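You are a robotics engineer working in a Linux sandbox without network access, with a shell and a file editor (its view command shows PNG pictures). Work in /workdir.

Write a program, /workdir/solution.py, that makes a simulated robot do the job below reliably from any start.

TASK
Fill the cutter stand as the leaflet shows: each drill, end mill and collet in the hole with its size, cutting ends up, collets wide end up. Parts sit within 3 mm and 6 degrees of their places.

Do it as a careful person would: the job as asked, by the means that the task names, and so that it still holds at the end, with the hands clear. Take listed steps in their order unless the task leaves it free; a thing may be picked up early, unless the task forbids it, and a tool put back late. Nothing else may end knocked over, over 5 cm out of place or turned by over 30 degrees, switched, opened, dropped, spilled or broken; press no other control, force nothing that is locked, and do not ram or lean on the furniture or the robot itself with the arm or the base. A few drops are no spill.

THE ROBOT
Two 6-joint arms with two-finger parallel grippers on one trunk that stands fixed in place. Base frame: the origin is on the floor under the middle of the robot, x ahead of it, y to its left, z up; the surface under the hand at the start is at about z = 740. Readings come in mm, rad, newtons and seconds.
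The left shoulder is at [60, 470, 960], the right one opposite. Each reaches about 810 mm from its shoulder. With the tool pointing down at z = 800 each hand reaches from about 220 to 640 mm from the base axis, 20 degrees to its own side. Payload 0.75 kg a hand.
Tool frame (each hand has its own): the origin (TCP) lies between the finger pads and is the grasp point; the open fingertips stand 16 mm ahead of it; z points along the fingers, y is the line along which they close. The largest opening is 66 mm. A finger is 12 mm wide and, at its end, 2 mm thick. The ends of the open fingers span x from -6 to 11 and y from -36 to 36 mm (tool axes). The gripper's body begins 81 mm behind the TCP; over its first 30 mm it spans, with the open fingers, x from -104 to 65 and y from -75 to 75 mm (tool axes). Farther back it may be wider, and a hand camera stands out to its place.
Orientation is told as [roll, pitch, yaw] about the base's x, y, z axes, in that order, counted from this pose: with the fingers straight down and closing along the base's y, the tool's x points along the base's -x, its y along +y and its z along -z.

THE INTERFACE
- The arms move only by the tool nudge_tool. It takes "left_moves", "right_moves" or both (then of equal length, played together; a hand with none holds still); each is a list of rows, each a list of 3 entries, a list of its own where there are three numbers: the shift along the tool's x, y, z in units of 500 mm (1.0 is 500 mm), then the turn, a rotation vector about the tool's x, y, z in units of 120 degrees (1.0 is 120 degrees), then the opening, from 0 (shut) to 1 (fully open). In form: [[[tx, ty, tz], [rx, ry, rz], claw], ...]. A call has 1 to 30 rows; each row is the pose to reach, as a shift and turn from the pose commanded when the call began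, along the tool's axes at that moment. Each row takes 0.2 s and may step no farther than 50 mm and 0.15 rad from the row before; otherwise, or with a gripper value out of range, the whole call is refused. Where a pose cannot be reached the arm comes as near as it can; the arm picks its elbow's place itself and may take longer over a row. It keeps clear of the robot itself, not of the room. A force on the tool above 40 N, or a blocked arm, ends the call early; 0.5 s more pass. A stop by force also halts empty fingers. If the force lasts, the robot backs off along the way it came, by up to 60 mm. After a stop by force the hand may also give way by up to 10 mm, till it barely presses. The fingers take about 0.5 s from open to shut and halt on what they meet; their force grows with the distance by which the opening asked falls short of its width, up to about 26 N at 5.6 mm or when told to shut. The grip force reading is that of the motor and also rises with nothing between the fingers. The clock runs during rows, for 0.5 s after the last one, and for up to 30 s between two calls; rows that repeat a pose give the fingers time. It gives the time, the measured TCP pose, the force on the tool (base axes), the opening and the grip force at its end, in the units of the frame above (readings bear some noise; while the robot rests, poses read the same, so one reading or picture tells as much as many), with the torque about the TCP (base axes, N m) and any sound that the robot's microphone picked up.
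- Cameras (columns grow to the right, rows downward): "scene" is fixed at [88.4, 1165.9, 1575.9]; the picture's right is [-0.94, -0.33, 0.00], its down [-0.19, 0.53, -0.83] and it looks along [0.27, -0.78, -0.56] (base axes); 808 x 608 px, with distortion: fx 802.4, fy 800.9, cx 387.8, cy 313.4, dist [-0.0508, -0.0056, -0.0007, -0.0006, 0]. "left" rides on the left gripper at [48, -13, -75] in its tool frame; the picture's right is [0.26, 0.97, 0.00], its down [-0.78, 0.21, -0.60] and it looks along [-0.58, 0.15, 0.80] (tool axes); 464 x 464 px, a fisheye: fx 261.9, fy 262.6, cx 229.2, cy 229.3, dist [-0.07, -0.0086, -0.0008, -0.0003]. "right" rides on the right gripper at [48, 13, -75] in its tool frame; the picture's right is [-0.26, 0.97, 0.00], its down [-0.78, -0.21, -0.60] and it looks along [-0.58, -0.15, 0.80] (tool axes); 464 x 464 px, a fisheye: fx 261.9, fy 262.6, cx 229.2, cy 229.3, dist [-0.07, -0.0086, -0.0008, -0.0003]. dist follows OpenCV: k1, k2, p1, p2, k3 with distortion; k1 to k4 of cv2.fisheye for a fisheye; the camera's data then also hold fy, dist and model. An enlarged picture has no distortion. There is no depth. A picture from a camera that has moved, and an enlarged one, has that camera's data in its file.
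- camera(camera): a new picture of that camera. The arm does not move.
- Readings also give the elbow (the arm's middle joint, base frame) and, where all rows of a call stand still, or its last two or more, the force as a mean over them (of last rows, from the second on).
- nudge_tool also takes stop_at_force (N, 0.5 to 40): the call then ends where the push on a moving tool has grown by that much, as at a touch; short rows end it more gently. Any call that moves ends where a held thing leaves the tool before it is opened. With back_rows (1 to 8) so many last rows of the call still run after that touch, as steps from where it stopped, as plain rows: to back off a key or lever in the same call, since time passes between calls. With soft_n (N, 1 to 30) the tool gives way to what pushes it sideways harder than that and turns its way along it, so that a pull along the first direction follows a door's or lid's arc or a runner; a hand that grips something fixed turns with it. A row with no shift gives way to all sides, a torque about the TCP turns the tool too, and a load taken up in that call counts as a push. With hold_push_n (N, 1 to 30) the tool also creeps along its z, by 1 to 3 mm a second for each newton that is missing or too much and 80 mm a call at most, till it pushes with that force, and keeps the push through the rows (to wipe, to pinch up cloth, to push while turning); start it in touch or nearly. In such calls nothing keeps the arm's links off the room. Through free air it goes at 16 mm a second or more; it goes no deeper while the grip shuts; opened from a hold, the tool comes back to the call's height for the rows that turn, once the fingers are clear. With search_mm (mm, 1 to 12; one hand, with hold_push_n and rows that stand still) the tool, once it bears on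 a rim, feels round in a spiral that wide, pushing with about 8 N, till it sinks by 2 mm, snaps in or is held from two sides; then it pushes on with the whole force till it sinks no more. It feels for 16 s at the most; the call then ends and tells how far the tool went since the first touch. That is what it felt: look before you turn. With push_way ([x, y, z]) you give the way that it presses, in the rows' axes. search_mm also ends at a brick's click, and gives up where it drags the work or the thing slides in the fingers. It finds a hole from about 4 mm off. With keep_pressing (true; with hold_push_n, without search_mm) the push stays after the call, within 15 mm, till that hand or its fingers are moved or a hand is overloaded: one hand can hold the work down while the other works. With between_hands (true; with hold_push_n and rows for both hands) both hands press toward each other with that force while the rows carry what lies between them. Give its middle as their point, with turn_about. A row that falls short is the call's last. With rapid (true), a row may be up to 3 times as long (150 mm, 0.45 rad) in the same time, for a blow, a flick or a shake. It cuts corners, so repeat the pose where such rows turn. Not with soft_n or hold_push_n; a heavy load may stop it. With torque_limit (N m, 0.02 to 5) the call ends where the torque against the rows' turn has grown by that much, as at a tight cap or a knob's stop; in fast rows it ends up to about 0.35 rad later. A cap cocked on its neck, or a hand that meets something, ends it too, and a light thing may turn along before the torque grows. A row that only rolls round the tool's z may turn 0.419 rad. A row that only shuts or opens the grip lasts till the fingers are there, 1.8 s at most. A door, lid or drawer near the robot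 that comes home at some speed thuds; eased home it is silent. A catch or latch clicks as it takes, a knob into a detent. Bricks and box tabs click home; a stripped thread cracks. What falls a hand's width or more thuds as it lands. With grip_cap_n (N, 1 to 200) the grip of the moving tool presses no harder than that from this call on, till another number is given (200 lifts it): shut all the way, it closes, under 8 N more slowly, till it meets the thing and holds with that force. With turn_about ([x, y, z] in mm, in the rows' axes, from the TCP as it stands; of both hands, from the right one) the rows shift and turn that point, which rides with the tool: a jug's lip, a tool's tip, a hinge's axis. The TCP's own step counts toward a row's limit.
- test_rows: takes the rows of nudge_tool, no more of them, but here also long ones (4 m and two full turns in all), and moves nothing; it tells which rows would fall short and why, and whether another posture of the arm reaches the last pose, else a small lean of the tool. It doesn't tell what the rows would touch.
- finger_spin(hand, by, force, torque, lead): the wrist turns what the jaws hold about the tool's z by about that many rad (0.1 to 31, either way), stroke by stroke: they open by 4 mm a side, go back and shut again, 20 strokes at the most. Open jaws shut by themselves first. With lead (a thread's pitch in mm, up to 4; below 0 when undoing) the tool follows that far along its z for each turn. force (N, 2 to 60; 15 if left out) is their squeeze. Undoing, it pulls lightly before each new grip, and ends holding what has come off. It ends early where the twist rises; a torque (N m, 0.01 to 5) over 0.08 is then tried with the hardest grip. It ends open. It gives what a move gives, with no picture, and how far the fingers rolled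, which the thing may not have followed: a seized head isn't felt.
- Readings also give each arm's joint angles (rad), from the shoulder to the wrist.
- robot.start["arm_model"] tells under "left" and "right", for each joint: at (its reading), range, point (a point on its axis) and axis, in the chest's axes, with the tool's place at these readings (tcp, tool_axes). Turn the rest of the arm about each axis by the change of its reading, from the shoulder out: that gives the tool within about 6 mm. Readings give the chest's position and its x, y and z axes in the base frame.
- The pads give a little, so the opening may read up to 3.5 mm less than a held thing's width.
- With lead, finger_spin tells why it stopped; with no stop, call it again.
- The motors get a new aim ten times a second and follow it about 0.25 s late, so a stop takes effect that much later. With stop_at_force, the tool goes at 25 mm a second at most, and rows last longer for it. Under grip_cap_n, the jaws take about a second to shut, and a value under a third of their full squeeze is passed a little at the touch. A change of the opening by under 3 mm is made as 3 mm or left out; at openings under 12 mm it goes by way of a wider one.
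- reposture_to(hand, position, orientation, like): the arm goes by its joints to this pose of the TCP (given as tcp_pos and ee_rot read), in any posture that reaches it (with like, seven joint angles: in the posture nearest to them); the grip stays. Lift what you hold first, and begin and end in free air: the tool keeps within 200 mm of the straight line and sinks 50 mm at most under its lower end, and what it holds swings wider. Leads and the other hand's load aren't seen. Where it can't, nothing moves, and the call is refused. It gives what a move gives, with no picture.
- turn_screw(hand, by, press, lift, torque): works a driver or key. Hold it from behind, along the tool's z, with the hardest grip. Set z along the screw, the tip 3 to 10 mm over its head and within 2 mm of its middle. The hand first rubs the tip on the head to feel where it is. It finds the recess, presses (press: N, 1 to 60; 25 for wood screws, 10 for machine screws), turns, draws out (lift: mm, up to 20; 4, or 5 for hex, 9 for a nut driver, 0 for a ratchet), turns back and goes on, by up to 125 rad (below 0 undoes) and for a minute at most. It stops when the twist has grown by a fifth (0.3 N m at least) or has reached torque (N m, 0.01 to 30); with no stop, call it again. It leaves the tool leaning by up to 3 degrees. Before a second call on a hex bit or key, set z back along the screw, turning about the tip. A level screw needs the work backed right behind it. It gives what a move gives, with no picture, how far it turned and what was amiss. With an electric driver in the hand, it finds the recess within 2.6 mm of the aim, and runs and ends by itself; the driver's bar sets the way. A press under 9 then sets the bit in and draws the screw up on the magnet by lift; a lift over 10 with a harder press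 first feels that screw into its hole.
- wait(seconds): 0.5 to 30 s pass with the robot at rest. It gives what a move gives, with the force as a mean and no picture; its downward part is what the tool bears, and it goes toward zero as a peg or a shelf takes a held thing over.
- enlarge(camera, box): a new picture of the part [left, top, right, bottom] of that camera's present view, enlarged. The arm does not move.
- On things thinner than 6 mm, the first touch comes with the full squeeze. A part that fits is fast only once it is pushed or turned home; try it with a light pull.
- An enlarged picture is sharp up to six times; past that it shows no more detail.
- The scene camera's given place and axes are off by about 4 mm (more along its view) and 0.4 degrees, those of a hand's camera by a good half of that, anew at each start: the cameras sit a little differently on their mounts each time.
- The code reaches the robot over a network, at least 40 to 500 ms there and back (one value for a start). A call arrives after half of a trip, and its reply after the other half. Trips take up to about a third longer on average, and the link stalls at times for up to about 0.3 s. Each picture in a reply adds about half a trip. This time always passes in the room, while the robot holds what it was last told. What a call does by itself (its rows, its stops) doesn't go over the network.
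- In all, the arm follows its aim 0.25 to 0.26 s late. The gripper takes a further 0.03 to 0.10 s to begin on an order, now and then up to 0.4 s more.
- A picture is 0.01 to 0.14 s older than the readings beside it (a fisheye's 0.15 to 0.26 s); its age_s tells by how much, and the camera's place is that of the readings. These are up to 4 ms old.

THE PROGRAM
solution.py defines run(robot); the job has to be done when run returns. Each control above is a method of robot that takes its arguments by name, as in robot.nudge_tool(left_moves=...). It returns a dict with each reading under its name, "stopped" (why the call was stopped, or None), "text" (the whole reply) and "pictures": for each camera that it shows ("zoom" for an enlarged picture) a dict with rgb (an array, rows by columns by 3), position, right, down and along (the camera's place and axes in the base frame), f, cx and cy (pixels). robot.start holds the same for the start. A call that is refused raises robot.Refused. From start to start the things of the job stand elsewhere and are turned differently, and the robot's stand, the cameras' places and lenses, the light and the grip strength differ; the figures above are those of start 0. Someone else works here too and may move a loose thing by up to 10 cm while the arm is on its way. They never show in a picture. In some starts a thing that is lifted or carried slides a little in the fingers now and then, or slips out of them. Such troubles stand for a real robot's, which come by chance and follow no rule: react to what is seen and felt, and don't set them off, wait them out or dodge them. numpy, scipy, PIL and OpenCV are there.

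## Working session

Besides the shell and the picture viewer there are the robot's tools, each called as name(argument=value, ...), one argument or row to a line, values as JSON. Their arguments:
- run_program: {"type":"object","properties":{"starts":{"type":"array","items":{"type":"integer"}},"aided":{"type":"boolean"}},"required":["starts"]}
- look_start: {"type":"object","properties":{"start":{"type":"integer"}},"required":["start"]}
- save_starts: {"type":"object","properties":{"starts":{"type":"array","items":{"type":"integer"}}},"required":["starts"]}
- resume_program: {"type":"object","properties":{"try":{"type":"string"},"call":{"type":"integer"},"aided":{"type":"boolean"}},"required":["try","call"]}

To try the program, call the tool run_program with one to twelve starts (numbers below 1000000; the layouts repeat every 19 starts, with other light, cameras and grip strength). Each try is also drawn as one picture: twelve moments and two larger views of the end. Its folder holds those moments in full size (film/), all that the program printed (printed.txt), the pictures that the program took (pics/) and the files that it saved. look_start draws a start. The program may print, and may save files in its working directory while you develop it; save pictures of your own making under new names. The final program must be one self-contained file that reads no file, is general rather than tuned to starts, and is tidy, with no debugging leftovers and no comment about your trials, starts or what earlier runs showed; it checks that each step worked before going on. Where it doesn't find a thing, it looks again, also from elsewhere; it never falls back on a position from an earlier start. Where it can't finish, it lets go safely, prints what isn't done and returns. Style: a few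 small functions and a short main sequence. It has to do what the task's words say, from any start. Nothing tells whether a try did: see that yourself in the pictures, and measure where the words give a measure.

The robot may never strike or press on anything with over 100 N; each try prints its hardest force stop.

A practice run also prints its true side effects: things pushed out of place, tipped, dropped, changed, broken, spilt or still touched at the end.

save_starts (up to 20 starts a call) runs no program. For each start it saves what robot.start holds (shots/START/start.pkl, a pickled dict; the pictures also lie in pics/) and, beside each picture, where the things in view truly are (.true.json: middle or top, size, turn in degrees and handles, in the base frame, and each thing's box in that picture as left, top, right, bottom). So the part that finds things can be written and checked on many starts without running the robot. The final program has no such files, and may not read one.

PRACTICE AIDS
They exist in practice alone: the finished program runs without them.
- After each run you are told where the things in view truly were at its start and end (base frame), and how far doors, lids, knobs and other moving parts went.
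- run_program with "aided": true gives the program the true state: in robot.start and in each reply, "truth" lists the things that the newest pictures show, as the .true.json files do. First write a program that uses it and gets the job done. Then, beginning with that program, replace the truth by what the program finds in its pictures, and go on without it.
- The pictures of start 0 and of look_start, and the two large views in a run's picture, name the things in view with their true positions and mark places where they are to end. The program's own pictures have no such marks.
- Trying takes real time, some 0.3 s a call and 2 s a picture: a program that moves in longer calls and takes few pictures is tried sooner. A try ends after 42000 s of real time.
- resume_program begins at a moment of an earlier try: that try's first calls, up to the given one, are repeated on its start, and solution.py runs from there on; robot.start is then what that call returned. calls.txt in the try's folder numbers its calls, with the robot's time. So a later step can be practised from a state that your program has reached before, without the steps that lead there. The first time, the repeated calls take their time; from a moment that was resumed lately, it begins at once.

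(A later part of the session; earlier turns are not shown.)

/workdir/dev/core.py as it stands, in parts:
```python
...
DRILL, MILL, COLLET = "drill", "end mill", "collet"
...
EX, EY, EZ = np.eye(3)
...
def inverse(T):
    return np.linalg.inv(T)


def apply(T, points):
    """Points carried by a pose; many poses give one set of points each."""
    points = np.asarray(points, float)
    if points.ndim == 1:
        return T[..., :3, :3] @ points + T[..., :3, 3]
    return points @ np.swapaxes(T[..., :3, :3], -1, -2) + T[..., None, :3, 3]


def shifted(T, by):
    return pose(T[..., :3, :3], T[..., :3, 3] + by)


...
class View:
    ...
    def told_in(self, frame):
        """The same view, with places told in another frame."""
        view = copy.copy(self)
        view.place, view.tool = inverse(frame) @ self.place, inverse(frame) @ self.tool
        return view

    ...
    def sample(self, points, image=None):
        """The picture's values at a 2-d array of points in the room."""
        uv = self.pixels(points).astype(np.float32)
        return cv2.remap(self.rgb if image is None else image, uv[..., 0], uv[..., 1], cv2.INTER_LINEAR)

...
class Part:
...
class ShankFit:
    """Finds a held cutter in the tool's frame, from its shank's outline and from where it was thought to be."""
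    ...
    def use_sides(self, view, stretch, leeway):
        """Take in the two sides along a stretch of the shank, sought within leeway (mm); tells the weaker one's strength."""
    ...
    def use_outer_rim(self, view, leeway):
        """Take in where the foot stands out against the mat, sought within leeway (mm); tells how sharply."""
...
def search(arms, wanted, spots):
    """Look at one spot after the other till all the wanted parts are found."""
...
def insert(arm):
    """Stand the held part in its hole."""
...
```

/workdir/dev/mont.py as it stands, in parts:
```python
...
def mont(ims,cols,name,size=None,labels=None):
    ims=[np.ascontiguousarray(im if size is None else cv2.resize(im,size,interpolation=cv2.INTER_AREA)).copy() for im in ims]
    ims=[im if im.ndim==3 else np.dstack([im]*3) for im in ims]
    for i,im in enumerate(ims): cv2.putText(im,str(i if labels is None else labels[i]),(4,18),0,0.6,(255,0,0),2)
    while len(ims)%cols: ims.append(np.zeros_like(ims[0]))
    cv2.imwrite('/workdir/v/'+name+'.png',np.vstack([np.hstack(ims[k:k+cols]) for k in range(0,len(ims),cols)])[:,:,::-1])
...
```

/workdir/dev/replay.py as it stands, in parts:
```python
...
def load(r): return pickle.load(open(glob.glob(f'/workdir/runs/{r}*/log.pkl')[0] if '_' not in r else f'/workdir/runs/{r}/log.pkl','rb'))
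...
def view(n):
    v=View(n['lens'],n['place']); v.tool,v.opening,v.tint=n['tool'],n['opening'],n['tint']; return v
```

```bash
cd /workdir; cat src/30_pictures.py src/32_board.py; cut -c1-200 src/15_glyphs.py; cat dev/spy.py dev/ed.py dev/e2.py dev/sol_spy.py solution.py
```

```text
# ---------------------------------------------------------------- pictures

def camera_pose(picture):
    axes = np.array([picture["right"], picture["down"], picture["along"]]).T
    return pose(Rotation.from_matrix(axes).as_matrix(), picture["position"])


class View:
    """A picture with its lens and the place of its camera."""

    def __init__(self, picture, place):
        self.lens, self.place = picture, place
        self.q = self.tool = self.opening = self.tint = None  # set for a hand's camera
        self.rgb = picture["rgb"].astype(np.float32)
        self.centre = np.array([picture["cx"], picture["cy"]])
        self.focal = np.array([picture["f"], picture.get("fy", picture["f"])])

    def told_in(self, frame):
        """The same view, with places told in another frame."""
        view = copy.copy(self)
        view.place, view.tool = inverse(frame) @ self.place, inverse(frame) @ self.tool
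        return view

    def pixels(self, points):
        return project(self.lens, apply(inverse(self.place), points))

    def rays(self, pixels):
        """Unit directions, in the camera's axes, of a hand camera's pixels."""
        xy = (pixels - self.centre) / self.focal
        if self.lens.get("model") == "fisheye":
            xy = cv2.fisheye.undistortPoints(xy.reshape(-1, 1, 2), np.eye(3), np.array(self.lens["dist"]))
            xy = xy.reshape(pixels.shape)
        return unit(np.concatenate([xy, np.ones_like(xy[..., :1])], -1))

    def sample(self, points, image=None):
        """The picture's values at a 2-d array of points in the room."""
        uv = self.pixels(points).astype(np.float32)
        return cv2.remap(self.rgb if image is None else image, uv[..., 0], uv[..., 1], cv2.INTER_LINEAR)

    def shows(self, points, border=4):
        uv, size = self.pixels(points), np.array(self.rgb.shape[1::-1])
        inside = ((uv > border) & (uv < size - 1 - border)).all(-1)
        if self.lens.get("model") == "fisheye":
            inside &= np.linalg.norm(uv - self.centre, axis=-1) < 0.53 * size[0]
        return inside

    def sees(self, points):
        """Whether points are in a hand camera's picture and not behind the fingers."""
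        eye = apply(inverse(self.tool), self.place[:3, 3])
        ray = apply(inverse(self.tool), points) - eye
        at_tips = eye + ray * (16 - eye[2]) / np.maximum(ray[..., 2:], 1e-3)
        between_fingers = (np.abs(at_tips[..., 1]) < self.opening / 2 - 3) & (at_tips[..., 0] > -70)
        return self.shows(points) & ((at_tips[..., 0] > 12) | between_fingers)


def project(lens, points):
    """Pixels of points given in the camera's axes."""
    xy, depth = points[..., :2], points[..., 2:]
    k = lens.get("dist")
    if lens.get("model") == "fisheye":
        r = np.linalg.norm(xy, axis=-1, keepdims=True) + 1e-9
        a = np.minimum(np.arctan2(r, depth), 1.5)
        xy = xy / r * a * (1 + k[0] * a**2 + k[1] * a**4 + k[2] * a**6 + k[3] * a**8)
    else:
        xy = np.clip(xy / np.maximum(depth, 1e-3), -1.8, 1.8)
        if k is not None:
            r2 = (xy**2).sum(-1, keepdims=True)
            xy = xy * (1 + k[0] * r2 + k[1] * r2**2)
    return xy * [lens["f"], lens.get("fy", lens["f"])] + [lens["cx"], lens["cy"]]


def patch(centre, rows, columns, step):
    """A level grid of points as seen from above: rows run toward -x, columns toward -y."""
    x, y = np.meshgrid((rows / 2 - 0.5 - np.arange(rows)) * step,
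                       (columns / 2 - 0.5 - np.arange(columns)) * step, indexing="ij")
    return np.dstack([x, y, 0 * x]) + centre


def vertex(a, b, c):
    """Where the parabola through three evenly spaced values peaks, from the middle one."""
    return np.clip(0.5 * (a - c) / np.minimum(a - 2 * b + c, -1e-9), -1, 1)


def best_match(image, template):
    """The template's shift from the image's middle (pixels, up and left) and its score."""
    score = np.nan_to_num(cv2.matchTemplate(image, template, cv2.TM_CCOEFF_NORMED))
    i, j = np.unravel_index(score[1:-1, 1:-1].argmax(), np.array(score.shape) - 2) + np.array([1, 1])
    found = np.array([i + vertex(*score[i - 1:i + 2, j]), j + vertex(*score[i, j - 1:j + 2])])
    return (np.array(score.shape) - 1) / 2 - found, score[i, j]


@functools.cache
def label_image(size, blur):
    text = str(size)
    ink = np.zeros((32, 10 + 20 * len(text)), np.float32)
    for i, digit in enumerate(text):
        rows = [f"{int(GLYPHS[digit][k:k + 5], 16):020b}" for k in range(0, 140, 5)]
        left = 5 + 19.2 * i + 0.4 * (len(text) - 1)
        ink += cv2.warpAffine(np.array([list(map(int, r)) for r in rows], np.float32),
                              np.float32([[1, 0, left], [0, 1, 2]]), ink.shape[::-1])
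    return cv2.GaussianBlur(1 - ink, (0, 0), blur)


def find_labels(view, reach):
    """The stand's size labels, sought within reach (mm): their places and where they appear."""
    red, pairs = np.ascontiguousarray(view.rgb[..., 0]), []
    for (_, size), hole in HOLES.items():
        place = hole + LABEL_OFFSET
        blur = 1.6 * np.linalg.norm(view.place[:3, 3] - place) / view.focal[0]
        template = label_image(size, round(float(np.clip(blur, 1, 2.4)), 1))
        if view.shows(place, 12) and unit(view.place[:3, 3] - place)[2] > 0.3:
            grid = patch(place, *(np.array(template.shape) + 4 * round(reach)), 0.5)
            shift, score = best_match(view.sample(grid, red), template)
            if score > 0.72:
                pairs.append((place, place + np.append(shift / 2, 0)))
    if not pairs:
        return np.zeros((0, 3)), np.zeros((0, 3))
    places, seen = np.array(pairs).transpose(1, 0, 2)
    shift = seen - places
    allowed = 0.8 + 0.004 * reach * np.linalg.norm(places[:, None] - places, axis=2)
    agree = np.linalg.norm(shift[:, None] - shift, axis=2) < allowed
    keep = agree[agree.sum(1).argmax()]
    return places[keep], seen[keep]


# ---------------------------------------------------------------- finding the board

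def greenness(rgb):
    """About 1 on the mat, 0 on grey things and -1 on wood."""
    return (rgb[..., 1] - rgb[..., 0]) / (rgb[..., 1] + rgb[..., 0] + 12) / 0.14


def within(points, boxes, margin=0.0):
    """Whether points lie over any of the boxes."""
    xy, boxes = points[..., None, :2], np.reshape(boxes, (-1, 2, 3))
    return ((xy > boxes[:, 0, :2] - margin) & (xy < boxes[:, 1, :2] + margin)).all(-1).any(-1)


def find_board(view):
    """The stand's rough pose in the view's frame, from the mat's outline and the wood on it, and a score."""
    step, top = 5.0, STEPS[1, 1, 2]
    room = patch([520, 50, MAT_HEIGHT], 340, 380, step)
    low, high = (np.clip(greenness(view.sample(grid)), -1, 1) * view.shows(grid) for grid in (room, room + top * EZ))
    green, wood = np.float32(low > 0.45), np.float32(high < -0.45)
    best = (0, np.eye(4))
    for yaw in np.radians(np.arange(-45, 46, 1.5)):
        grid = patch([0, 0, 0], 181, 201, step) @ turn(EZ, yaw)
        mat = within(grid, MAT) & ~within(grid, WOOD)
        score = (cv2.matchTemplate(green, np.float32(mat * 2 - 1), cv2.TM_CCORR)
                 + cv2.matchTemplate(wood, np.float32(within(grid, STEPS)), cv2.TM_CCORR)) / mat.sum()
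        i, j = np.unravel_index(score.argmax(), score.shape)
        best = max(best, (score[i, j], pose(turn(EZ, yaw), room[i + 90, j + 100])), key=lambda b: b[0])
    return best[1], best[0]
GLYPHS = {  # the digits printed on the stand: 28 rows of 20 bits, two to the millimetre
    "0": "000000000001f0007fe00ffe00fff01f0f83e0783e0783c0783c07c3c03c3c03c3c03c"
         "3c03c3c03c3c03c3c03c3c03c3c0783e0781e0781f0f80fff00ffe007fc000f0000000",
    "1": "00000000000060003f0007f001ff003ff003cf0030f0000f0000f0000f0000f0000f00"
         "00f0000f0000f0000f0000f0000f0000f0000f0000f001fff83fffc3fffc3fffc00000",
    "2": "000000000001f8007fe00fff01fff83f0f83e07c3c07c0007c0007c00078000f8001f8"
         "003f0007e001fc001f8007e0007c000f8001f0003e0003fff83fffc3fffc3fffc00000",
    "4": "0000000000000f0001f0003f0007f0007f000ff001ff001df0038f0078f0070f00e0f0"
         "1e0f01c0f0380f0780f07fffe7ffff7ffff7ffff000f8000f0000f0000f0000f000000",
    "6": "000000000000f8003fe007ff00fff01f0f81e0783e0003c0003c0003c7c03dff03fff0"
         "3fff83e07c3c07c3c03c3c03c3c03c3c03c1e07c1f0f80fff807ff003fe000f0000000",
    "7": "00000000003fffc3fffc3fffc3fffc0007c00078000f0000f0001e0003e0003c0007c0"
         "0078000f0000f0001f0001e0003e0003c0003c0003c0003c0003c0007c0007c0000000",
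    "8": "000000000001f000ffe01fff03f3f83e0f83c0783c0783c0783c0781e0f00ffe007fc0"
         "0ffe01f3f03c0787c07c7803c7803c7803c7c07c3c0783f1f81fff00ffe001f0000000",
    "9": "000000000001f000ffc01ffe03fff03f1f07c0f87c0787c07c7c07c7c07c7c07c3e0fc"
         "3fffc1fffc0fffc03c3c0003800078000783c0f03e1f01fff01ffc00ffc001e0000000",
}
"""Development only: runs core with logging of its steps."""
import sys; sys.path.insert(0,'/workdir/dev')
import core, traceback, time, pickle
from core import *
from rec import *
np.set_printoptions(precision=1,suppress=True,linewidth=200)
W=dict(zip(range(6,17),'six seven eight nine ten eleven twelve thirteen fourteen fifteen sixteen'.split()))
def true_of(truth,p):
    n=f"{W[p.size]} millimetre {'jobber drill' if p.kind==DRILL else p.kind}"
    return next((t for t in truth or [] if t['name']==n),None)
import copy
def snapshot(arms):
    parts=arms[0].parts
    return copy.deepcopy(dict(parts=[dict(p.__dict__) for p in parts],arms=[dict({k:v for k,v in a.__dict__.items() if k not in('robot','parts','other','held','reply')},held=None if a.held is None else parts.index(a.held)) for a in arms]))
def restore(C,robot,snap):
    parts=[C.Part(d['kind'],d['size']) for d in snap['parts']]
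    for p,d in zip(parts,snap['parts']): p.__dict__.update(copy.deepcopy(d))
    arms=[C.Arm(robot,s,parts) for s in('left','right')]; arms[0].other,arms[1].other=arms[::-1]
    for a,d in zip(arms,snap['arms']): a.__dict__.update(copy.deepcopy(d)); a.held=None if d['held'] is None else parts[d['held']]
    return arms,parts
def resumed(run,call,main):
    def m(C,robot,say):
        L=pickle.load(open(f'/workdir/runs/{run}/snaps.pkl','rb')); robot.start=L['start']
        arms,parts=restore(C,robot,L['snaps'][call]); arms[0].reply=arms[1].reply=robot.wait(seconds=.5)
        main(C,robot,say,arms,parts)
    return spy(m,run)
def spy(main=None,source=None):
  def run(robot):
    import importlib; importlib.reload(core); C=core
    robot=Rec(robot); out=open('out.txt','w'); t0=time.time()
    def say(*a): print(f'[{len(robot.calls)}]',*a,file=out,flush=True)
    def pr(*a): say('PRINT',*a); print(*a)
    C.print=pr
    start=pickle.load(open(f'/workdir/runs/{source}/snaps.pkl','rb'))['start'] if source else robot.start; snaps={}
    S=stand_of(start['truth'])+[.6,0,0] if start.get('truth') else None
    def err(p,ends):
        for c in robot.calls[::-1][:3]:
            t=true_of(c[2].get('truth'),p)
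            if t and S is not None: return 'err',np.array(t['centre'])-S-ends.mean(0),'dtilt %.0f'%(t['tilt']-np.degrees(np.arccos(np.clip(axis_of(ends)[2],-1,1))))
        return ()
    def hook(obj,name,after=None,before=None):
        f=getattr(obj,name)
        def g(*a,**k):
            if before: before(*a,**k)
            r=f(*a,**k)
            if after: after(r,*a,**k)
            return r
        setattr(obj,name,g)
    st={'ctx':None,'fit':[]}
    def viewed(v,arm,pic):
        robot.note('view',side=arm.side,ctx=st['ctx'],lens=pic,place=v.place,tool=v.tool,opening=v.opening,tint=v.tint,held=arm.held and (arm.held.kind,arm.held.size),grasp=arm.grasp,
                   parts={(p.kind,p.size):(p.ends,p.seated) for p in arm.parts},S=S); st['v']=v
    hook(C.Arm,'view_of',viewed)
    def learnt(r,arm,v,*a,**k):
        n=robot.notes[-1]
        if n['tag']=='view' and n['lens'] is v.lens: n['place'],n['tool']=v.place,v.tool
    hook(C.Arm,'learn',learnt)
    for name in ('calibrate','look_at','check_place','check_grasp','is_seated','has_swivelled'):
        hook(C,name,before=lambda *a,name=name,**k: st.update(ctx=(name,*[(x.kind,x.size) for x in a if isinstance(x,C.Part)]),fit=[]))
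    hook(C.ShankFit,'use_sides',lambda r,*a: st['fit'].append(round(float(r),2))); hook(C.ShankFit,'use_outer_rim',lambda r,*a: st['fit'].append(round(float(r),2))); hook(C.ShankFit,'use_first_rim',lambda r,*a: r or st['fit'].append('norim'))
    hook(C,'trace_bar',lambda r,*a: st.update(bar=r)); hook(C,'find_bores',lambda r,*a: st.update(bores=r))
    hook(C,'calibrate',lambda r,arm: say('cal',arm.side,len(arm.sightings),arm.errors[18:21]))
    hook(C,'look_at',before=lambda arms,spot,known: say('look',spot))
    hook(C,'identify_collet',lambda p,arm,top: say('  collet',p,top[:2],[(round(b,1),round(float(s),2)) for _,b,s in st['bores']],*(err(p,p.ends) if p else ())))
    def cut(p,arm,bar):
        b=st['bar']; say('  cutter',p,bar.ends[:,:2].ravel(),b and b.whole,*(('dL %.1f dw %.1f'%(np.linalg.norm(np.diff(C.resting_ends(st['v'],b.ends,p.size),axis=0))-p.length,b.width-p.size),*err(p,p.ends)) if p else ()))
    hook(C,'identify_cutter',cut)
    hook(C,'take',before=lambda arm,p,g: say('take',arm.side[0],p,p.ends.ravel()))
    hook(C,'check_place',lambda r,arm,p,T: say('  pre',st['fit'],*err(p,p.ends)))
    hook(C,'close_on',lambda r,arm,p: say('  gap',arm.side[0],arm.reading('finger_gap')))
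    hook(C,'check_grasp',before=lambda arm,*a: st.update(g=arm.grasp),after=lambda r,arm,*a: say('  held',arm.side[0],st['fit'],'foot moved',arm.grasp[0]-st['g'][0],'gap',arm.reading('finger_gap'),*err(arm.held,apply(arm.tool(),arm.grasp))))
    hook(C,'sink',lambda r,arm,*a: say('  sink',r,'stirred' if st.pop('stir',0) else '',apply(arm.tool(),arm.grasp[0])-arm.held.hole))
    hook(C.Arm,'stir',lambda *a: st.update(stir=1)); hook(C.ShankFit,'add',lambda r,f,*a: st.update(x=f.x*f.spread*[1,57,1,57,1]))
    hook(C,'has_swivelled',lambda r,arm: arm.held.kind==COLLET or say('  swivelled',r,st['fit'],st['x']))
    hook(C,'is_seated',lambda r,arm,p: say('  seated',p,r,st['fit'],*err(p,p.home())))
    hook(C,'hand_over',before=lambda *a: say('  hand over')); hook(C,'set_down',before=lambda arm,e: say('  set down',e[0]))
    for name in ('step_home','step_aside'): hook(C,name,before=lambda arms,p: snaps.update({len(robot.calls):snapshot(arms)}))
    def sent(*a,**k):
        t=robot.calls[-1][2]['text']
        for line in t.split('\n'):
            if any(w in line for w in ('heard','leant','stopped in','out of reach')): say('  !!',line[:200])
    f=C.Arm.send
    def send(self,*a,**k):
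        try: f(self,*a,**k)
        finally: sent()
    C.Arm.send=send
    try: (main or (lambda C,r,say: C.run(r)))(C,robot,say)
    except Exception: say(traceback.format_exc()); print('CRASH',traceback.format_exc()[-400:])
    finally: say('real time %.0f'%(time.time()-t0)); robot.save(); pickle.dump(dict(start=start,snaps=snaps),open('snaps.pkl','wb'))
  return run
def sub(f,a,b,n=1):
    import glob
    f=glob.glob(f'/workdir/src/{f}*.py')[0]
    s=open(f).read(); assert a in s,(f,a); open(f,'w').write(s.replace(a,b) if n==0 else s.replace(a,b,n))
def tail(f,marker,new):
    import glob
    f=glob.glob(f'/workdir/src/{f}*.py')[0]
    s=open(f).read(); open(f,'w').write(s[:s.index(marker)]+new)
def span(f,a,b,new):
    import glob
    f=glob.glob(f'/workdir/src/{f}*.py')[0]
    s=open(f).read(); i=s.index(a); j=s.index(b,i); open(f,'w').write(s[:i]+new+s[j:])
import numpy as np
def main(C,robot,say,arms,parts):
    from core import EZ,pose,facing
    from mont import mont
    arm=arms[0]; c=np.array([-124.6,158,12]); ims=[]; arm.grip(66)
    for yaw,tilt,far in [(0,30,230),(0,30,140),(-40,20,150),(30,0,150),(-60,45,140),(0,0,130)]:
        R=facing(yaw,tilt); T=pose(R,c-far*(R@[-0.05,0,1])-R@arm.eye()[:3,3])
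        try: arm.go(T)
        except C.Trouble as t: say(t); continue
        v=arm.look(); arm.learn(v); z=arm.zoom(C.box_round(c[None],28),40); ims.append(z.lens['rgb'])
    mont(ims,3,'a',(464,464))
import sys; sys.path.insert(0,'/workdir/dev')
from spy import spy
run=spy()
import sys; sys.path.insert(0,'/workdir/dev')
from spy import resumed
import e2
run=resumed('023_start23',562,e2.main)
```

```bash
cd /workdir; cat dev/t50.py dev/replay.py dev/t47.py dev/t13.py; python3 dev/t50.py 2>&1 | tail -30; ls runs | tail -30; df -h . | tail -1
```

```text
from replay import *
import os
L=load('023_start27'); ims=[];lab=[]
for n in L['notes']:
    if n['tag']=='view' and n['ctx'][0]=='check_place' and n['ctx'][1]==(MILL,12):
        v=view(n); p=Part(MILL,12,n['parts'][MILL,12][0]); T=shifted(v.tool,-35*EZ)
        fit=ShankFit(p,apply(inverse(T),p.ends),[2,.02,.7,.01,2]); a=fit.use_sides(v.told_in(T),(2,25),5); b=fit.use_outer_rim(v.told_in(T),7)
        print(n['call'],a,b,fit.x*fit.spread); u=v.pixels(p.ends[0]).astype(int); ims.append(n['lens']['rgb'][max(u[1]-50,0):u[1]+110,u[0]-80:u[0]+80]); lab.append(n['call'])
mont(ims,4,'a',(400,400),lab)
"""Replays a logged run through core (as long as the calls come in the same order)."""
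import sys; sys.path.insert(0,'/workdir/dev')
import core,pickle,numpy as np,glob
from core import *
from mont import *
np.set_printoptions(precision=2,suppress=True,linewidth=200)
def load(r): return pickle.load(open(glob.glob(f'/workdir/runs/{r}*/log.pkl')[0] if '_' not in r else f'/workdir/runs/{r}/log.pkl','rb'))
class End(BaseException): pass
class Fake:
    class Refused(Exception): pass
    def __init__(s,L,upto): s.start=L['start']; s.calls=L['calls'][:upto]; s.i=0
    def __getattr__(s,name):
        def f(**kw):
            if s.i>=len(s.calls) or s.calls[s.i][0]!=name: raise End
            s.i+=1; return s.calls[s.i-1][2]
        return f
def replay(r,upto):
    L=load(r); robot=Fake(L,upto); got={}
    f=core.fill_stand
    def g(robot,arms,parts): got.update(arms=arms,P={(p.kind,p.size):p for p in parts}); f(robot,arms,parts)
    core.fill_stand=g
    try: core.run(robot)
    except End: pass
    core.fill_stand=f; print('replayed',robot.i)
    return got['arms'],got['P']
def view(n):
    v=View(n['lens'],n['place']); v.tool,v.opening,v.tint=n['tool'],n['opening'],n['tint']; return v
from replay import *
from spy import restore
import os
np.set_printoptions(precision=1,suppress=True,linewidth=200)
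class F:
    def __init__(s,st): s.start=st
for r in sorted(glob.glob('/workdir/runs/023_*')):
    L=load(os.path.basename(r)); C=L['calls']; SN=pickle.load(open(r+'/snaps.pkl','rb')); 
    for k in range(1,len(C)-1):
        a,b=C[k-1][2],C[k][2]
        if all('left_grip_force' in x for x in (a,b)) and a['left_grip_force']>10 and a['right_grip_force']>10 and min(b['left_grip_force'],b['right_grip_force'])<10:
            c=max(x for x in SN['snaps'] if x<k); arms,parts=restore(core,F(SN['start']),SN['snaps'][c])
            for A in arms: A.reply=a
            g=[A for A in arms if A.held][0]; t=g.other; p=g.held; d=round(2*p.radius)
            T=inverse(g.tool())@t.tool(); e=apply(inverse(T),g.grasp); ax=axis_of(e)
            gap=lambda o1,o2: ball_gap(apply(T,hand_balls(t.sign,o1)[:,:3]),hand_balls(t.sign,o1)[:,3],hand_balls(g.sign,o2)).min()
            lean=lambda e: np.degrees(np.arctan2(-axis_of(e)[2],-axis_of(e)[0]))
            print(r[-2:],p,'giver reach %.0f lean %.0f'%((8*EZ-g.grasp[0])@axis_of(g.grasp),lean(g.grasp)),'taker reach %.0f lean %.0f y %.1f'%((5*EZ-e[0])@ax,lean(e),e[:,1].mean()),'turn %.0f'%np.degrees(np.arccos(T[1,1])),'gaps shut %.1f open %.1f %.1f'%(gap(d,d),gap(d,d+11),gap(d+13,d)))
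from shots import *
import time
np.set_printoptions(precision=2,suppress=True,linewidth=200)
W=dict(zip(range(6,17),'six seven eight nine ten eleven twelve thirteen fourteen fifteen sixteen'.split()))
for k in range(19):
    L,R=AR=arms(k); P=L.P; T=truth(k); S=stand(k); row=[]
    for d in range(6,17,2):
        t=T.get(W[d]+' millimetre collet')
        if t: P[COLLET,d].ends=P[COLLET,d].lying((np.array(t['centre'])-S)*[1,1,0],EZ)
    for key in [(DRILL,d) for d in (9,8,7,6,12,11,10)]+[(MILL,d) for d in range(16,5,-2)]+[(COLLET,d) for d in range(6,17,2)]:
        p=P[key]
        if p.ends is None: row.append('?'); continue
        o=[(min(pick_pose(a,p,g)[1],put_pose(a,p,g,p.home())[1]),a.side[0]) for a in AR for g in grasps(p)]; s,a=max(o)
        if s<.3:
            ps=grasps(p) if p.kind==COLLET else passing_grasps(p)
            pk=[max(pick_pose(a,p,g)[1] for g in ps) for a in AR]; pt=[max(put_pose(a,p,g,p.home())[1] for g in grasps(p)) for a in AR]
            row.append('[%.1f %.1f>%.1f %.1f]'%(*np.maximum(pk,-1),*np.maximum(pt,-1)))
        else: row.append(a+'%.1f'%s)
        p.ends=p.home()
    print(k,S[:2],' '.join(row[:7]),'|',' '.join(row[7:13]),'|',' '.join(row[13:]),flush=True)
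441 0.35160038729249027 0.5428299 [-4.07  0.02 -0.04  0.   -1.2 ]
455 0.44827469904197886 0.7395727 [-1.01 -0.04  0.38  0.   -0.21]
470 0.33541431277554495 0.6012774 [-4.45  0.   -0.07 -0.    0.6 ]
486 0.6859387928663901 0.8030728 [-0.84 -0.01 -0.08 -0.   -0.65]
012_start14
012_start2
012_start3
012_start31
012_start5
012_start7
013_start5
014_start0
014_start4
015_start0
015_start14
015_start4
015_start7
016_start4
017_start4
018_start4
019_start4
020_start4
021_start4
022_start4
023_start20
023_start21
023_start23
023_start24
023_start25
023_start27
023_start28
023_start50
024_start27
025_start23
/dev/vda        252G  6.7G   75G   9% /
```

View /workdir/v/a.png

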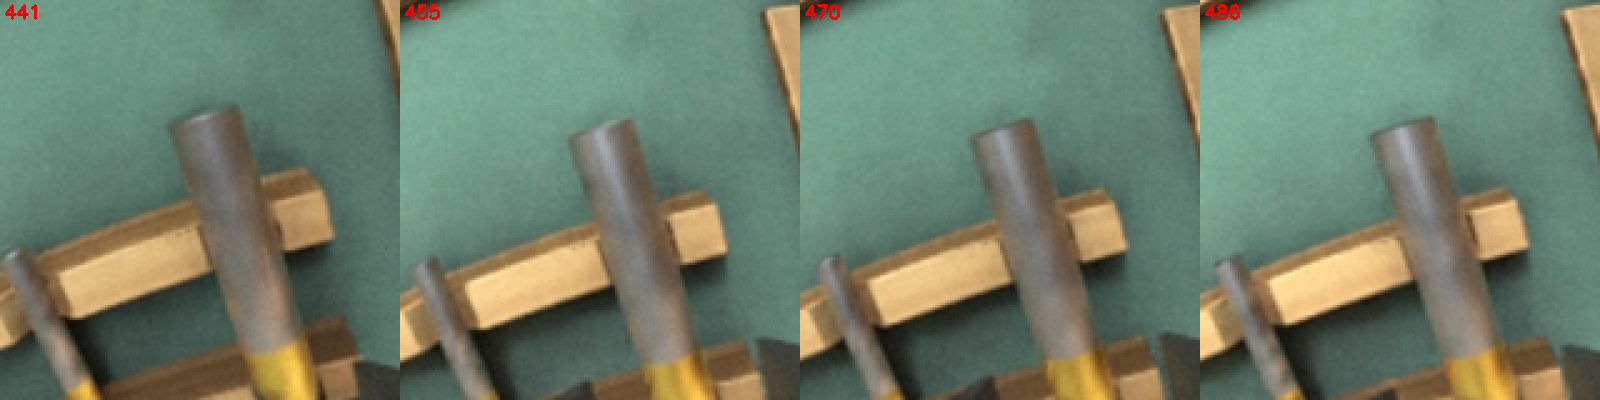

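```bash
cd /workdir; grep -n -A40 'take l 12 mm end mill\|take r 12 mm end mill' runs/023_start27/out.txt | head -70; grep -h '  pre' runs/023_*/out.txt | grep -v '\[\]' | awk '{print $3,$4}' | tr -d '[],' | sort -n | head -20 | tr '\n' ';'
```

```text
157:[436] take r 12 mm end mill [  -0.2 -183.6   20.3   82.7 -182.1   20.3]
158-[441] PRINT Trouble: the 12 mm end mill is not where it was
159-[443] look [  41.3 -182.8]
160-[448]   collet 6 mm collet [ 107.7 -303.6] [(np.float64(5.9), 0.97)] err [-0.6 -1.1  0. ] dtilt 0
161-[449]   cutter 10 mm end mill [   1.6 -304.1   74.1 -303.1] True dL -0.2 dw -0.0 err [-0.8 -0.2  0.1] dtilt 0
162-[450]   cutter 6 mm end mill [   9.8 -223.1   65.7 -222. ] True dL -0.6 dw -0.4 err [-0.7 -0.3 -0. ] dtilt 0
163-[451]   cutter 12 mm end mill [  -4.3 -182.7   79.2 -183.6] True dL 0.8 dw -1.1 err [-0.3 -0.4 -0.3] dtilt 0
164:[451] take r 12 mm end mill [  -2.8 -182.4   20.3   80.2 -182.8   20.3]
165-[455] PRINT Trouble: the 12 mm end mill is not where it was
166-[457] look [  38.7 -182.6]
167-[462]   collet 6 mm collet [ 107.5 -303.4] [(np.float64(6.0), 0.96)] err [-0.5 -0.9  0. ] dtilt 0
168-[463]   cutter 10 mm end mill [   1.8 -304.1   73.8 -302.6] True dL -0.2 dw -0.2 err [-0.4 -0.3  0.1] dtilt 0
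169-[464]   cutter 12 mm end mill [  -4.2 -182.7   78.8 -183.3] True dL 0.3 dw -1.2 err [-0.4 -0.5 -0.3] dtilt 0
170-[465]   cutter 6 mm end mill [   9.5 -222.8   65.5 -222.9] True dL -0.6 dw -0.4 err [-1.  -0.4 -0. ] dtilt 0
171-[466]   cutter None [  17.7 -132.1   20.1  -40.1] True
172:[466] take r 12 mm end mill [  -2.7 -182.3   20.3   80.3 -182.7   20.3]
173-[470] PRINT Trouble: the 12 mm end mill is not where it was
174-[472] look [  38.8 -182.5]
175-[477]   collet 6 mm collet [ 106.8 -303.3] [(np.float64(6.0), 0.97)] err [-0.5 -1.   0. ] dtilt 0
176-[478]   collet None [  19.6 -103.3] []
177-[479]   cutter 10 mm end mill [   1.7 -304.2   73.7 -303. ] True dL -0.2 dw -0.1 err [-0.6 -0.2  0.1] dtilt 0
178-[480]   cutter 12 mm end mill [  -4.2 -182.6   79.3 -183.9] True dL 0.3 dw -1.1 err [-0.4 -0.2 -0.3] dtilt 0
179-[481]   cutter 6 mm end mill [   9.6 -222.9   65.1 -222.6] True dL -0.1 dw -0.3 err [-0.8 -0.2 -0. ] dtilt 0
180-[482]   cutter 14 mm end mill [  17.7 -132.    20.3  -52. ] True dL 0.3 dw -4.3 err [-11.2  22.7  52. ] dtilt -90
181:[482] take r 12 mm end mill [  -2.7 -182.6   20.3   80.3 -183.    20.3]
182-[486]   pre [0.69, 0.8] err [ 0.2  0.6 -0.1] dtilt 0
183-[489]   gap r 11.0
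184-[490]   hand over
185-[495]   held r [0.72, 0.74, 0.74] foot moved [-0.8 -0.2  0.3] gap 11.0 err [ 1.3 -1.2  0.3] dtilt -0
186-[501]   gap l 11.0
187-[511]   held l [0.54, 0.62, 0.63] foot moved [-0.2 -0.2 -0.7] gap 11.0 err [-0.  -0.3 -0. ] dtilt 1
188-[513]   sink True  [ 0.1  1.  -4.8]
189-[514]   sink True  [  0.1   0.3 -10.3]
190-[515]   swivelled False [0.66] [-0.2  0.   0.2  0.2 -0. ]
191-[516]   sink True  [  0.4   0.4 -18.5]
192-[520]   seated 12 mm end mill True [] err [0.4 0.  0. ] dtilt 0
193-[520] take r 10 mm end mill [   3.  -303.4   18.9   75.  -302.2   18.9]
194-[526]   pre [0.66, 0.75] err [-1.9  0.3  0.3] dtilt 0
195-[529]   gap r 8.7
196-[530]   hand over
197-[535]   held r [0.59, 0.62, 0.62] foot moved [ 1.3 -0.1  0.6] gap 8.7 err [ 1.  -0.9 -0.7] dtilt 1
198-[541]   gap l 8.7
199-[552]   held l [0.69, 0.66, 0.67] foot moved [-0.2 -0.1  0.4] gap 8.7 err [-0.2 -0.5  0.8] dtilt 0
200-[555]   sink True stirred [ 1.2 -0.7 -7.5]
201-[556]   sink True  [  0.    0.9 -11. ]
202-[557]   swivelled False [0.67] [ 0.3  0.6  0.3 -0.2  0. ]
203-[558]   sink True  [  0.4   0.3 -16.7]
204-[562]   seated 10 mm end mill True [] err [0.4 0.  0.5] dtilt 0
205-[562] take r 8 mm end mill [   7.7 -383.4   17.5   70.7 -382.4   17.5]
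206-[568]   pre [0.64, 0.77] err [-1.8  0.1  0.7] dtilt 0
207-[571]   gap r 6.7
208-[572]   hand over
209-[576]   held r [0.66, 0.73, 0.72] foot moved [ 1.4 -0.1  0.5] gap 6.7 err [-0.2 -1.4  0.4] dtilt 0
210-[582]   gap l 6.9
211-[590]   held l [0.69, 0.7, 0.69] foot moved [-0.3 -0.3 -0.1] gap 6.9 err [ 0.8 -0.5  0. ] dtilt 0
212-[592]   sink True  [ 0.7 -0.1 -5.6]
213-[593]   sink True  [  0.4   0.7 -11. ]
214-[594]   swivelled False [0.77] [-0.3 -0.1 -0.2  0.7  0. ]
215-[595]   sink True  [  0.6   0.3 -18. ]
216-[599]   seated 8 mm end mill True [] err [0.4 0.  0. ] dtilt 0
217-[599] take r 6 mm end mill [  10.7 -222.9   16.    67.7 -222.6   16. ]
218-[605]   pre [0.7, 0.79] err [-1.2 -0.2 -0. ] dtilt -0
219-[608]   gap r 4.8
220-[609]   hand over
221-[614]   held r [0.76, 0.78, 0.78] foot moved [ 0.5 -0.   0.7] gap 4.8 err [ 0.3 -0.6 -0. ] dtilt 0
0.59 0.69;0.64 0.77;0.65 0.77;0.65 0.8;0.66 0.75;0.66 0.75;0.67 0.76;0.68 0.75;0.68 0.75;0.68 0.77;0.68 0.8;0.69 0.77;0.69 0.77;0.69 0.8;0.7 0.74;0.7 0.76;0.7 0.79;0.7 0.79;0.7 0.83;0.7 0.85;
```

```bash
cd /workdir; cat > dev/t51.py <<'E'
from replay import *
import os
L=load('023_start27'); ims=[];lab=[]
f=core.straight_edges
def se(view,line,side,across,pixel):
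    r=f(view,line,side,across,pixel); print('   pixel %.2f'%pixel,[(e.round(1).tolist(),round(s,2)) for e,s in r[:5]]); 
    ims.append(np.uint8(view.sample(line[:,None]+across[:,None]*side))); return r
core.straight_edges=se
for n in L['notes']:
    if n['tag']=='view' and n['ctx'][0]=='check_place' and n['ctx'][1]==(MILL,12):
        v=view(n); p=Part(MILL,12,n['parts'][MILL,12][0]); T=shifted(v.tool,-35*EZ)
        fit=ShankFit(p,apply(inverse(T),p.ends),[2,.02,.7,.01,2]); a=fit.use_sides(v.told_in(T),(2,25),5); b=fit.use_outer_rim(v.told_in(T),7)
        print(n['call'],a,b,fit.x*fit.spread)
mont(ims,8,'a',(200,400))
E
python3 dev/t51.py
```

```text
   pixel 0.41 [([-6.1, -7.1], np.float64(0.7)), ([-6.6, -3.8], np.float64(0.62)), ([-3.6, -7.4], np.float64(0.59)), ([-1.2, -3.3], np.float64(0.56)), ([-1.3, -1.6], np.float64(0.55))]
   pixel 0.41 [([5.2, 6.8], np.float64(0.71)), ([3.6, 4.0], np.float64(0.48)), ([8.2, 6.4], np.float64(0.47)), ([9.6, 6.3], np.float64(0.46)), ([1.5, 1.2], np.float64(0.44))]
441 0.35160038729249027 0.5428299 [-4.07  0.02 -0.04  0.   -1.2 ]
   pixel 0.44 [([-4.9, -6.4], np.float64(0.71)), ([-1.3, -1.4], np.float64(0.68)), ([-5.9, -2.5], np.float64(0.55)), ([-4.5, -1.2], np.float64(0.5)), ([-9.1, -6.6], np.float64(0.45))]
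   pixel 0.44 [([6.3, 7.3], np.float64(0.72)), ([4.7, 4.7], np.float64(0.58)), ([1.8, 1.3], np.float64(0.58)), ([1.6, 2.8], np.float64(0.56)), ([4.7, 2.2], np.float64(0.5))]
455 0.44827469904197886 0.7395727 [-1.01 -0.04  0.38  0.   -0.21]
   pixel 0.44 [([-5.2, -6.7], np.float64(0.73)), ([-1.2, -1.4], np.float64(0.67)), ([-1.2, -2.8], np.float64(0.66)), ([-9.5, -6.7], np.float64(0.44)), ([-8.2, -4.5], np.float64(0.43))]
   pixel 0.44 [([6.0, 6.9], np.float64(0.69)), ([3.9, 7.4], np.float64(0.66)), ([4.0, 6.1], np.float64(0.62)), ([1.4, 1.5], np.float64(0.57)), ([4.6, 1.4], np.float64(0.53))]
470 0.33541431277554495 0.6012774 [-4.45  0.   -0.07 -0.    0.6 ]
   pixel 0.44 [([-5.5, -5.6], np.float64(0.72)), ([-1.3, -1.4], np.float64(0.7)), ([-5.1, -6.7], np.float64(0.7)), ([-6.1, -2.5], np.float64(0.56)), ([-9.0, -6.3], np.float64(0.48))]
   pixel 0.44 [([6.1, 6.9], np.float64(0.69)), ([4.3, 7.4], np.float64(0.65)), ([4.4, 6.2], np.float64(0.62)), ([1.7, 1.1], np.float64(0.6)), ([1.4, 1.7], np.float64(0.59))]
486 0.6859387928663901 0.8030728 [-0.84 -0.01 -0.08 -0.   -0.65]
```

View /workdir/v/a.png

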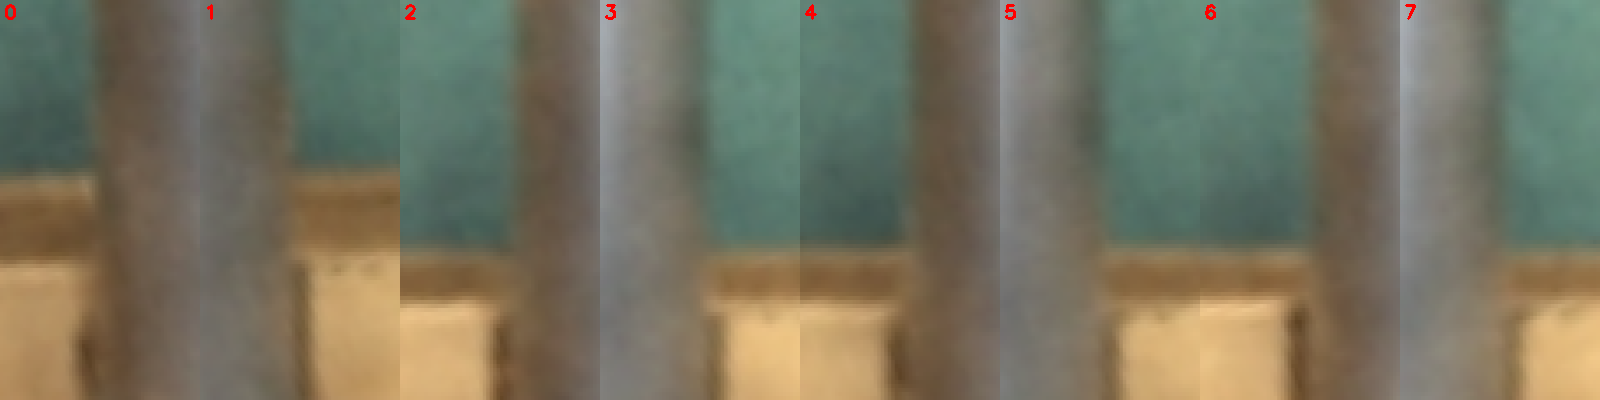

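```bash
cd /workdir; grep -h 'seated.*drill' runs/023_*/out.txt | awk '{print $6,$7}' | sort -k2 | head -12 | tr '\n' ';'; echo; grep -h 'seated' runs/023_*/out.txt | grep -c False; grep -H 'Trouble' runs/023_*/out.txt runs/015_*/out.txt | cut -c1-130; cat dev/trk.py; python3 dev/t47.py
```

```text
True [0.68];True [0.75];True [0.75];True [0.75];True [0.76];True [0.77];True [0.77];True [0.77];True [0.77];True [0.77];True [0.77];True [0.77];
0
runs/023_start23/out.txt:[560] PRINT Trouble: the 6 mm collet is not where it was
runs/023_start23/out.txt:[680] PRINT Trouble: the 6 mm collet is not to be found
runs/023_start23/out.txt:[802] PRINT Trouble: the 6 mm collet is not to be found
runs/023_start23/out.txt:[921] PRINT Trouble: the 6 mm collet is not to be found
runs/023_start23/out.txt:[1045] PRINT Trouble: the 6 mm collet is not to be found
runs/023_start23/out.txt:[1166] PRINT Trouble: the 6 mm collet is not to be found
runs/023_start27/out.txt:[246] PRINT Trouble: the left arm stopped: stopped in row 12 (right hand): the held thing left the tool; 
runs/023_start27/out.txt:[312] PRINT Trouble: no hand can take the 12 mm drill
runs/023_start27/out.txt:[314] PRINT Trouble: no hand can take the 12 mm drill
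runs/023_start27/out.txt:[316] PRINT Trouble: no hand can take the 12 mm drill
runs/023_start27/out.txt:[318] PRINT Trouble: no hand can take the 12 mm drill
runs/023_start27/out.txt:[320] PRINT Trouble: no hand can take the 12 mm drill
runs/023_start27/out.txt:[441] PRINT Trouble: the 12 mm end mill is not where it was
runs/023_start27/out.txt:[455] PRINT Trouble: the 12 mm end mill is not where it was
runs/023_start27/out.txt:[470] PRINT Trouble: the 12 mm end mill is not where it was
runs/023_start28/out.txt:[582] PRINT Trouble: the 12 mm collet is not where it was
runs/015_start0/out.txt:[183] PRINT Trouble: the 9 mm drill does not go into its hole
runs/015_start0/out.txt:[587] PRINT Trouble: the fingers shut to 15.1 mm on the 6 mm end mill
runs/015_start14/out.txt:[149] PRINT Trouble: the fingers shut to 5.5 mm on the 8 mm drill
runs/015_start4/out.txt:[216] PRINT Trouble: the 8 mm drill does not go into its hole
runs/015_start4/out.txt:[269] PRINT Trouble: the 8 mm drill does not go into its hole
runs/015_start4/out.txt:[321] PRINT Trouble: the 8 mm drill does not go into its hole
runs/015_start4/out.txt:[851] PRINT Trouble: the right arm stopped: out of reach
runs/015_start4/out.txt:[860] PRINT Trouble: the right arm stopped: out of reach
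runs/015_start4/out.txt:[869] PRINT Trouble: the right arm stopped: out of reach
runs/015_start4/out.txt:[877] PRINT Trouble: the right arm stopped: out of reach
runs/015_start4/out.txt:[886] PRINT Trouble: the right arm stopped: out of reach
runs/015_start4/out.txt:[895] PRINT Trouble: the right arm stopped: out of reach
runs/015_start7/out.txt:[285] PRINT Trouble: the 12 mm drill does not go into its hole
runs/015_start7/out.txt:[703] PRINT Trouble: the 14 mm collet is not where it was
"""usage: trk.py run 'name part'  - prints where the truth of a thing changes"""
from replay import *
L=load(sys.argv[1]); last=None
for k,(n,kw,x) in enumerate(L['calls']):
    t=next((t for t in x.get('truth') or [] if sys.argv[2] in t['name'] and t['name'].startswith(sys.argv[2][:3])),None)
    if t and (last is None or np.abs(np.subtract(t['centre'],last)).max()>2): print(k+1,x.get('t'),t['centre'],t['tilt']); last=t['centre']
20 16 mm end mill giver reach 49 lean -0 taker reach 85 lean 24 y 0.5 turn 120 gaps shut 18.5 open 19.4 16.5
20 12 mm end mill giver reach 43 lean 0 taker reach 75 lean 24 y -0.7 turn 90 gaps shut 13.5 open 13.4 11.7
20 10 mm end mill giver reach 36 lean 0 taker reach 65 lean 28 y -0.1 turn 105 gaps shut 10.8 open 12.7 9.9
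20 8 mm end mill giver reach 32 lean -0 taker reach 56 lean 42 y 0.0 turn 105 gaps shut 5.6 open 8.5 5.3
20 6 mm end mill giver reach 29 lean 0 taker reach 51 lean 42 y 0.3 turn 105 gaps shut 3.4 open 6.4 3.8
21 16 mm end mill giver reach 46 lean 0 taker reach 85 lean 42 y 0.3 turn 75 gaps shut 16.0 open 16.0 16.0
21 12 mm end mill giver reach 46 lean -10 taker reach 77 lean 32 y 0.9 turn 90 gaps shut 13.7 open 16.0 13.4
21 10 mm end mill giver reach 37 lean -0 taker reach 64 lean 32 y 0.1 turn 105 gaps shut 8.9 open 11.6 8.6
21 8 mm end mill giver reach 34 lean -10 taker reach 56 lean 42 y -0.6 turn 90 gaps shut 4.7 open 7.1 4.6
21 6 mm end mill giver reach 30 lean -0 taker reach 51 lean 42 y -0.7 turn 90 gaps shut 2.2 open 5.9 1.6
23 12 mm end mill giver reach 42 lean 0 taker reach 74 lean 24 y -0.5 turn 150 gaps shut 14.3 open 16.1 12.0
23 10 mm end mill giver reach 37 lean 0 taker reach 66 lean 28 y -0.8 turn 120 gaps shut 11.2 open 12.5 9.4
23 8 mm end mill giver reach 32 lean -10 taker reach 57 lean 28 y -0.6 turn 90 gaps shut 7.6 open 9.7 7.3
23 6 mm end mill giver reach 29 lean 0 taker reach 49 lean 42 y -0.8 turn 90 gaps shut 2.6 open 6.3 2.0
24 16 mm end mill giver reach 46 lean -10 taker reach 83 lean 42 y 0.6 turn 149 gaps shut 18.8 open 20.1 17.7
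24 14 mm end mill giver reach 44 lean 0 taker reach 79 lean 24 y 0.0 turn 180 gaps shut 16.7 open 18.2 16.3
24 12 mm end mill giver reach 45 lean -10 taker reach 75 lean 24 y 0.3 turn 135 gaps shut 14.6 open 14.9 13.7
24 10 mm end mill giver reach 35 lean -10 taker reach 64 lean 28 y 0.2 turn 120 gaps shut 12.9 open 13.3 12.8
24 8 mm end mill giver reach 32 lean -10 taker reach 56 lean 28 y -0.6 turn 90 gaps shut 7.3 open 9.5 7.1
24 6 mm end mill giver reach 28 lean 0 taker reach 50 lean 42 y 0.5 turn 105 gaps shut 2.6 open 5.5 2.9
25 12 mm end mill giver reach 41 lean 0 taker reach 78 lean 28 y -0.9 turn 90 gaps shut 17.6 open 18.8 16.3
25 10 mm end mill giver reach 37 lean -10 taker reach 65 lean 32 y 0.7 turn 120 gaps shut 11.3 open 11.7 11.7
25 8 mm end mill giver reach 32 lean -10 taker reach 56 lean 36 y -0.5 turn 90 gaps shut 7.2 open 10.0 7.2
25 6 mm end mill giver reach 29 lean 0 taker reach 50 lean 42 y 0.7 turn 90 gaps shut 2.4 open 5.8 1.6
27 12 mm drill giver reach 73 lean -0 taker reach 50 lean 24 y -1.1 turn 180 gaps shut 3.0 open 1.3 6.5
27 16 mm end mill giver reach 46 lean 0 taker reach 83 lean 32 y -0.5 turn 165 gaps shut 18.3 open 20.1 17.0
27 12 mm end mill giver reach 43 lean -0 taker reach 76 lean 42 y -0.2 turn 150 gaps shut 13.1 open 15.3 10.8
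27 10 mm end mill giver reach 38 lean -10 taker reach 64 lean 28 y -0.9 turn 165 gaps shut 9.6 open 11.4 8.9
27 8 mm end mill giver reach 32 lean -10 taker reach 57 lean 28 y -0.2 turn 90 gaps shut 7.5 open 9.6 7.3
27 6 mm end mill giver reach 29 lean -10 taker reach 49 lean 42 y -0.4 turn 90 gaps shut 2.8 open 5.8 2.9
28 12 mm end mill giver reach 43 lean -0 taker reach 75 lean 36 y -0.6 turn 105 gaps shut 13.6 open 16.1 12.7
28 10 mm end mill giver reach 37 lean 0 taker reach 64 lean 36 y 0.7 turn 105 gaps shut 9.1 open 11.7 8.3
28 8 mm end mill giver reach 33 lean -10 taker reach 56 lean 42 y -0.0 turn 90 gaps shut 5.0 open 7.7 4.9
28 6 mm end mill giver reach 29 lean -10 taker reach 49 lean 42 y -1.4 turn 90 gaps shut 2.5 open 5.4 2.1
50 16 mm end mill giver reach 47 lean -10 taker reach 86 lean 32 y -1.2 turn 90 gaps shut 22.6 open 24.4 22.3
50 14 mm end mill giver reach 44 lean -0 taker reach 79 lean 24 y -0.6 turn 90 gaps shut 15.6 open 15.9 13.7
50 12 mm end mill giver reach 42 lean -10 taker reach 76 lean 24 y -0.2 turn 75 gaps shut 18.0 open 18.7 17.2
50 10 mm end mill giver reach 38 lean -0 taker reach 63 lean 28 y 0.6 turn 135 gaps shut 8.5 open 9.3 6.4
50 8 mm end mill giver reach 33 lean -10 taker reach 56 lean 32 y 0.0 turn 90 gaps shut 6.0 open 8.1 5.6
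50 6 mm end mill giver reach 30 lean -0 taker reach 52 lean 42 y -0.9 turn 90 gaps shut 2.8 open 6.5 1.9
```

```bash
cd /workdir; python3 dev/trk.py 023_start23 'six millimetre collet'; echo; python3 dev/trk.py 023_start28 'twelve millimetre collet' | head -4; echo; python3 dev/trk.py 015_start7 'fourteen millimetre collet' | head -4; python3 - <<'E'
import sys; sys.path.insert(0,'dev')
from replay import *
for r in ('023_start23','023_start28','015_start7'):
    L=load(r); print(r,[n['S'] for n in L['notes'] if n['tag']=='view'][:1])
E
grep -H 'foot moved' runs/023_*/out.txt | python3 -c "
import sys,re,numpy as np
for l in sys.stdin:
    v=np.array(re.search(r'moved \[(.*?)\]',l).group(1).split(),float)
    if np.linalg.norm(v)>3.2: print(l[5:130].strip())
"; cat dev/t49.py; cat dev/rec.py
```

```text
1 4.0 [316.0, -305.0, 771.0] 0
549 1201.5 [317.0, -304.0, 811.0] 2
550 1210.2 [260.0, 155.0, 795.0] 2
552 1214.6 [261.0, 156.0, 771.0] 2
558 1235.2 [285.0, 238.0, 766.0] 82

1 4.7 [539.0, -259.0, 771.0] 0
580 1393.9 [486.0, -334.0, 771.0] 0
600 1431.8 [487.0, -336.0, 811.0] 3
601 1438.7 [368.0, 10.0, 806.0] 3

1 4.4 [384.0, -89.0, 771.0] 0
599 None [353.0, -96.0, 771.0] 0
721 1610.9 [352.0, -99.0, 808.0] 2
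723 1617.3 [466.0, -34.0, 804.0] 2
023_start23 [array([409.6,  80. , 754. ])]
023_start28 [array([409.6,  30. , 754. ])]
015_start7 [array([509.6,  30. , 754. ])]
023_start20/out.txt:[358]   held r [0.59, 0.66, 0.65] foot moved [ 1.   0.5 -3.1] gap 13.2 err [ 0.4 -0.2 -0.4] dtilt -1
023_start21/out.txt:[139]   held l [0.88, 0.84, 0.84] foot moved [-0.6  0.1  3.2] gap 7.9 err [ 0.9 -0.9  0.7] dtilt -2
023_start21/out.txt:[236]   held l [0.77, 0.75, 0.77, 0.74, 0.77, 0.77] foot moved [0.2 0.2 3.5] gap 11.2
023_start21/out.txt:[407]   held l [0.5, 0.6, 0.6, 0.57, 0.65, 0.64] foot moved [ 1.8  0.  -4.9] gap 10.9 err [ 0.5 -0.4  0.1
023_start21/out.txt:[523]   held l [0.58, 0.61, 0.6] foot moved [ 1.6  0.4 -3.1] gap 5.0 err [-1.9 -0.8  1.6] dtilt -1
023_start28/out.txt:[305]   held r [0.86, 0.85, 0.84, 0.88, 0.88, 0.87] foot moved [ 2.  -0.2 -5.4] gap 15.3 err [ 0.2 -0.
023_start50/out.txt:[358]   held l [0.7, 0.75, 0.75, 0.78, 0.73, 0.73] foot moved [-3.6  1.1  7.6] gap 13.1 err [ 1.1 -0.6 -0
from replay import *
L=load('023_start23'); c=np.array([-124.6,158,12.])
N=[n for n in L['notes'] if n['tag']=='view' and n['ctx'][0]=='look_at' and n['lens'].get('model')=='fisheye' and 560<n['call']<690]
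for n in N:
    v=view(n); known=[Part(*k,e) for k,(e,s) in n['parts'].items() if e is not None]; out=[]
    for m in patch([-40,0,12],4,10,90).reshape(-1,3):
        if v.sees(m) and unit(v.place[:3,3]-m)[2]>0.7:
            s,e=find_fallen(v,m,48,1.0)
            if s>.25: out.append('%s%.2f'%('TRUE' if np.linalg.norm(e.mean(0)-c)<9 else 'x' if explained(v,e.mean(0),known) else str(e.mean(0)[:2].round()),s))
    print(n['call'],v.sees(c),*out)
"""Development only: records every call of a run."""
import pickle, time, numpy as np
class Rec:
    def __init__(s,robot): s._r=robot; s.start=robot.start; s.Refused=robot.Refused; s.calls=[]; s.notes=[]
    def __getattr__(s,name):
        def f(**kw):
            r=getattr(s._r,name)(**kw); s.calls.append((name,kw,r)); return r
        return f
    def note(s,tag,**kw): s.notes.append(dict(kw,tag=tag,call=len(s.calls)))
    def save(s): pickle.dump(dict(start=s.start,calls=s.calls,notes=s.notes),open('log.pkl','wb'))
def stand_of(truth):
    return np.array([t for t in truth if t['name']=='twelve millimetre end mill'][0]['centre'])*[1,1,0]+[-39,183,754]
```

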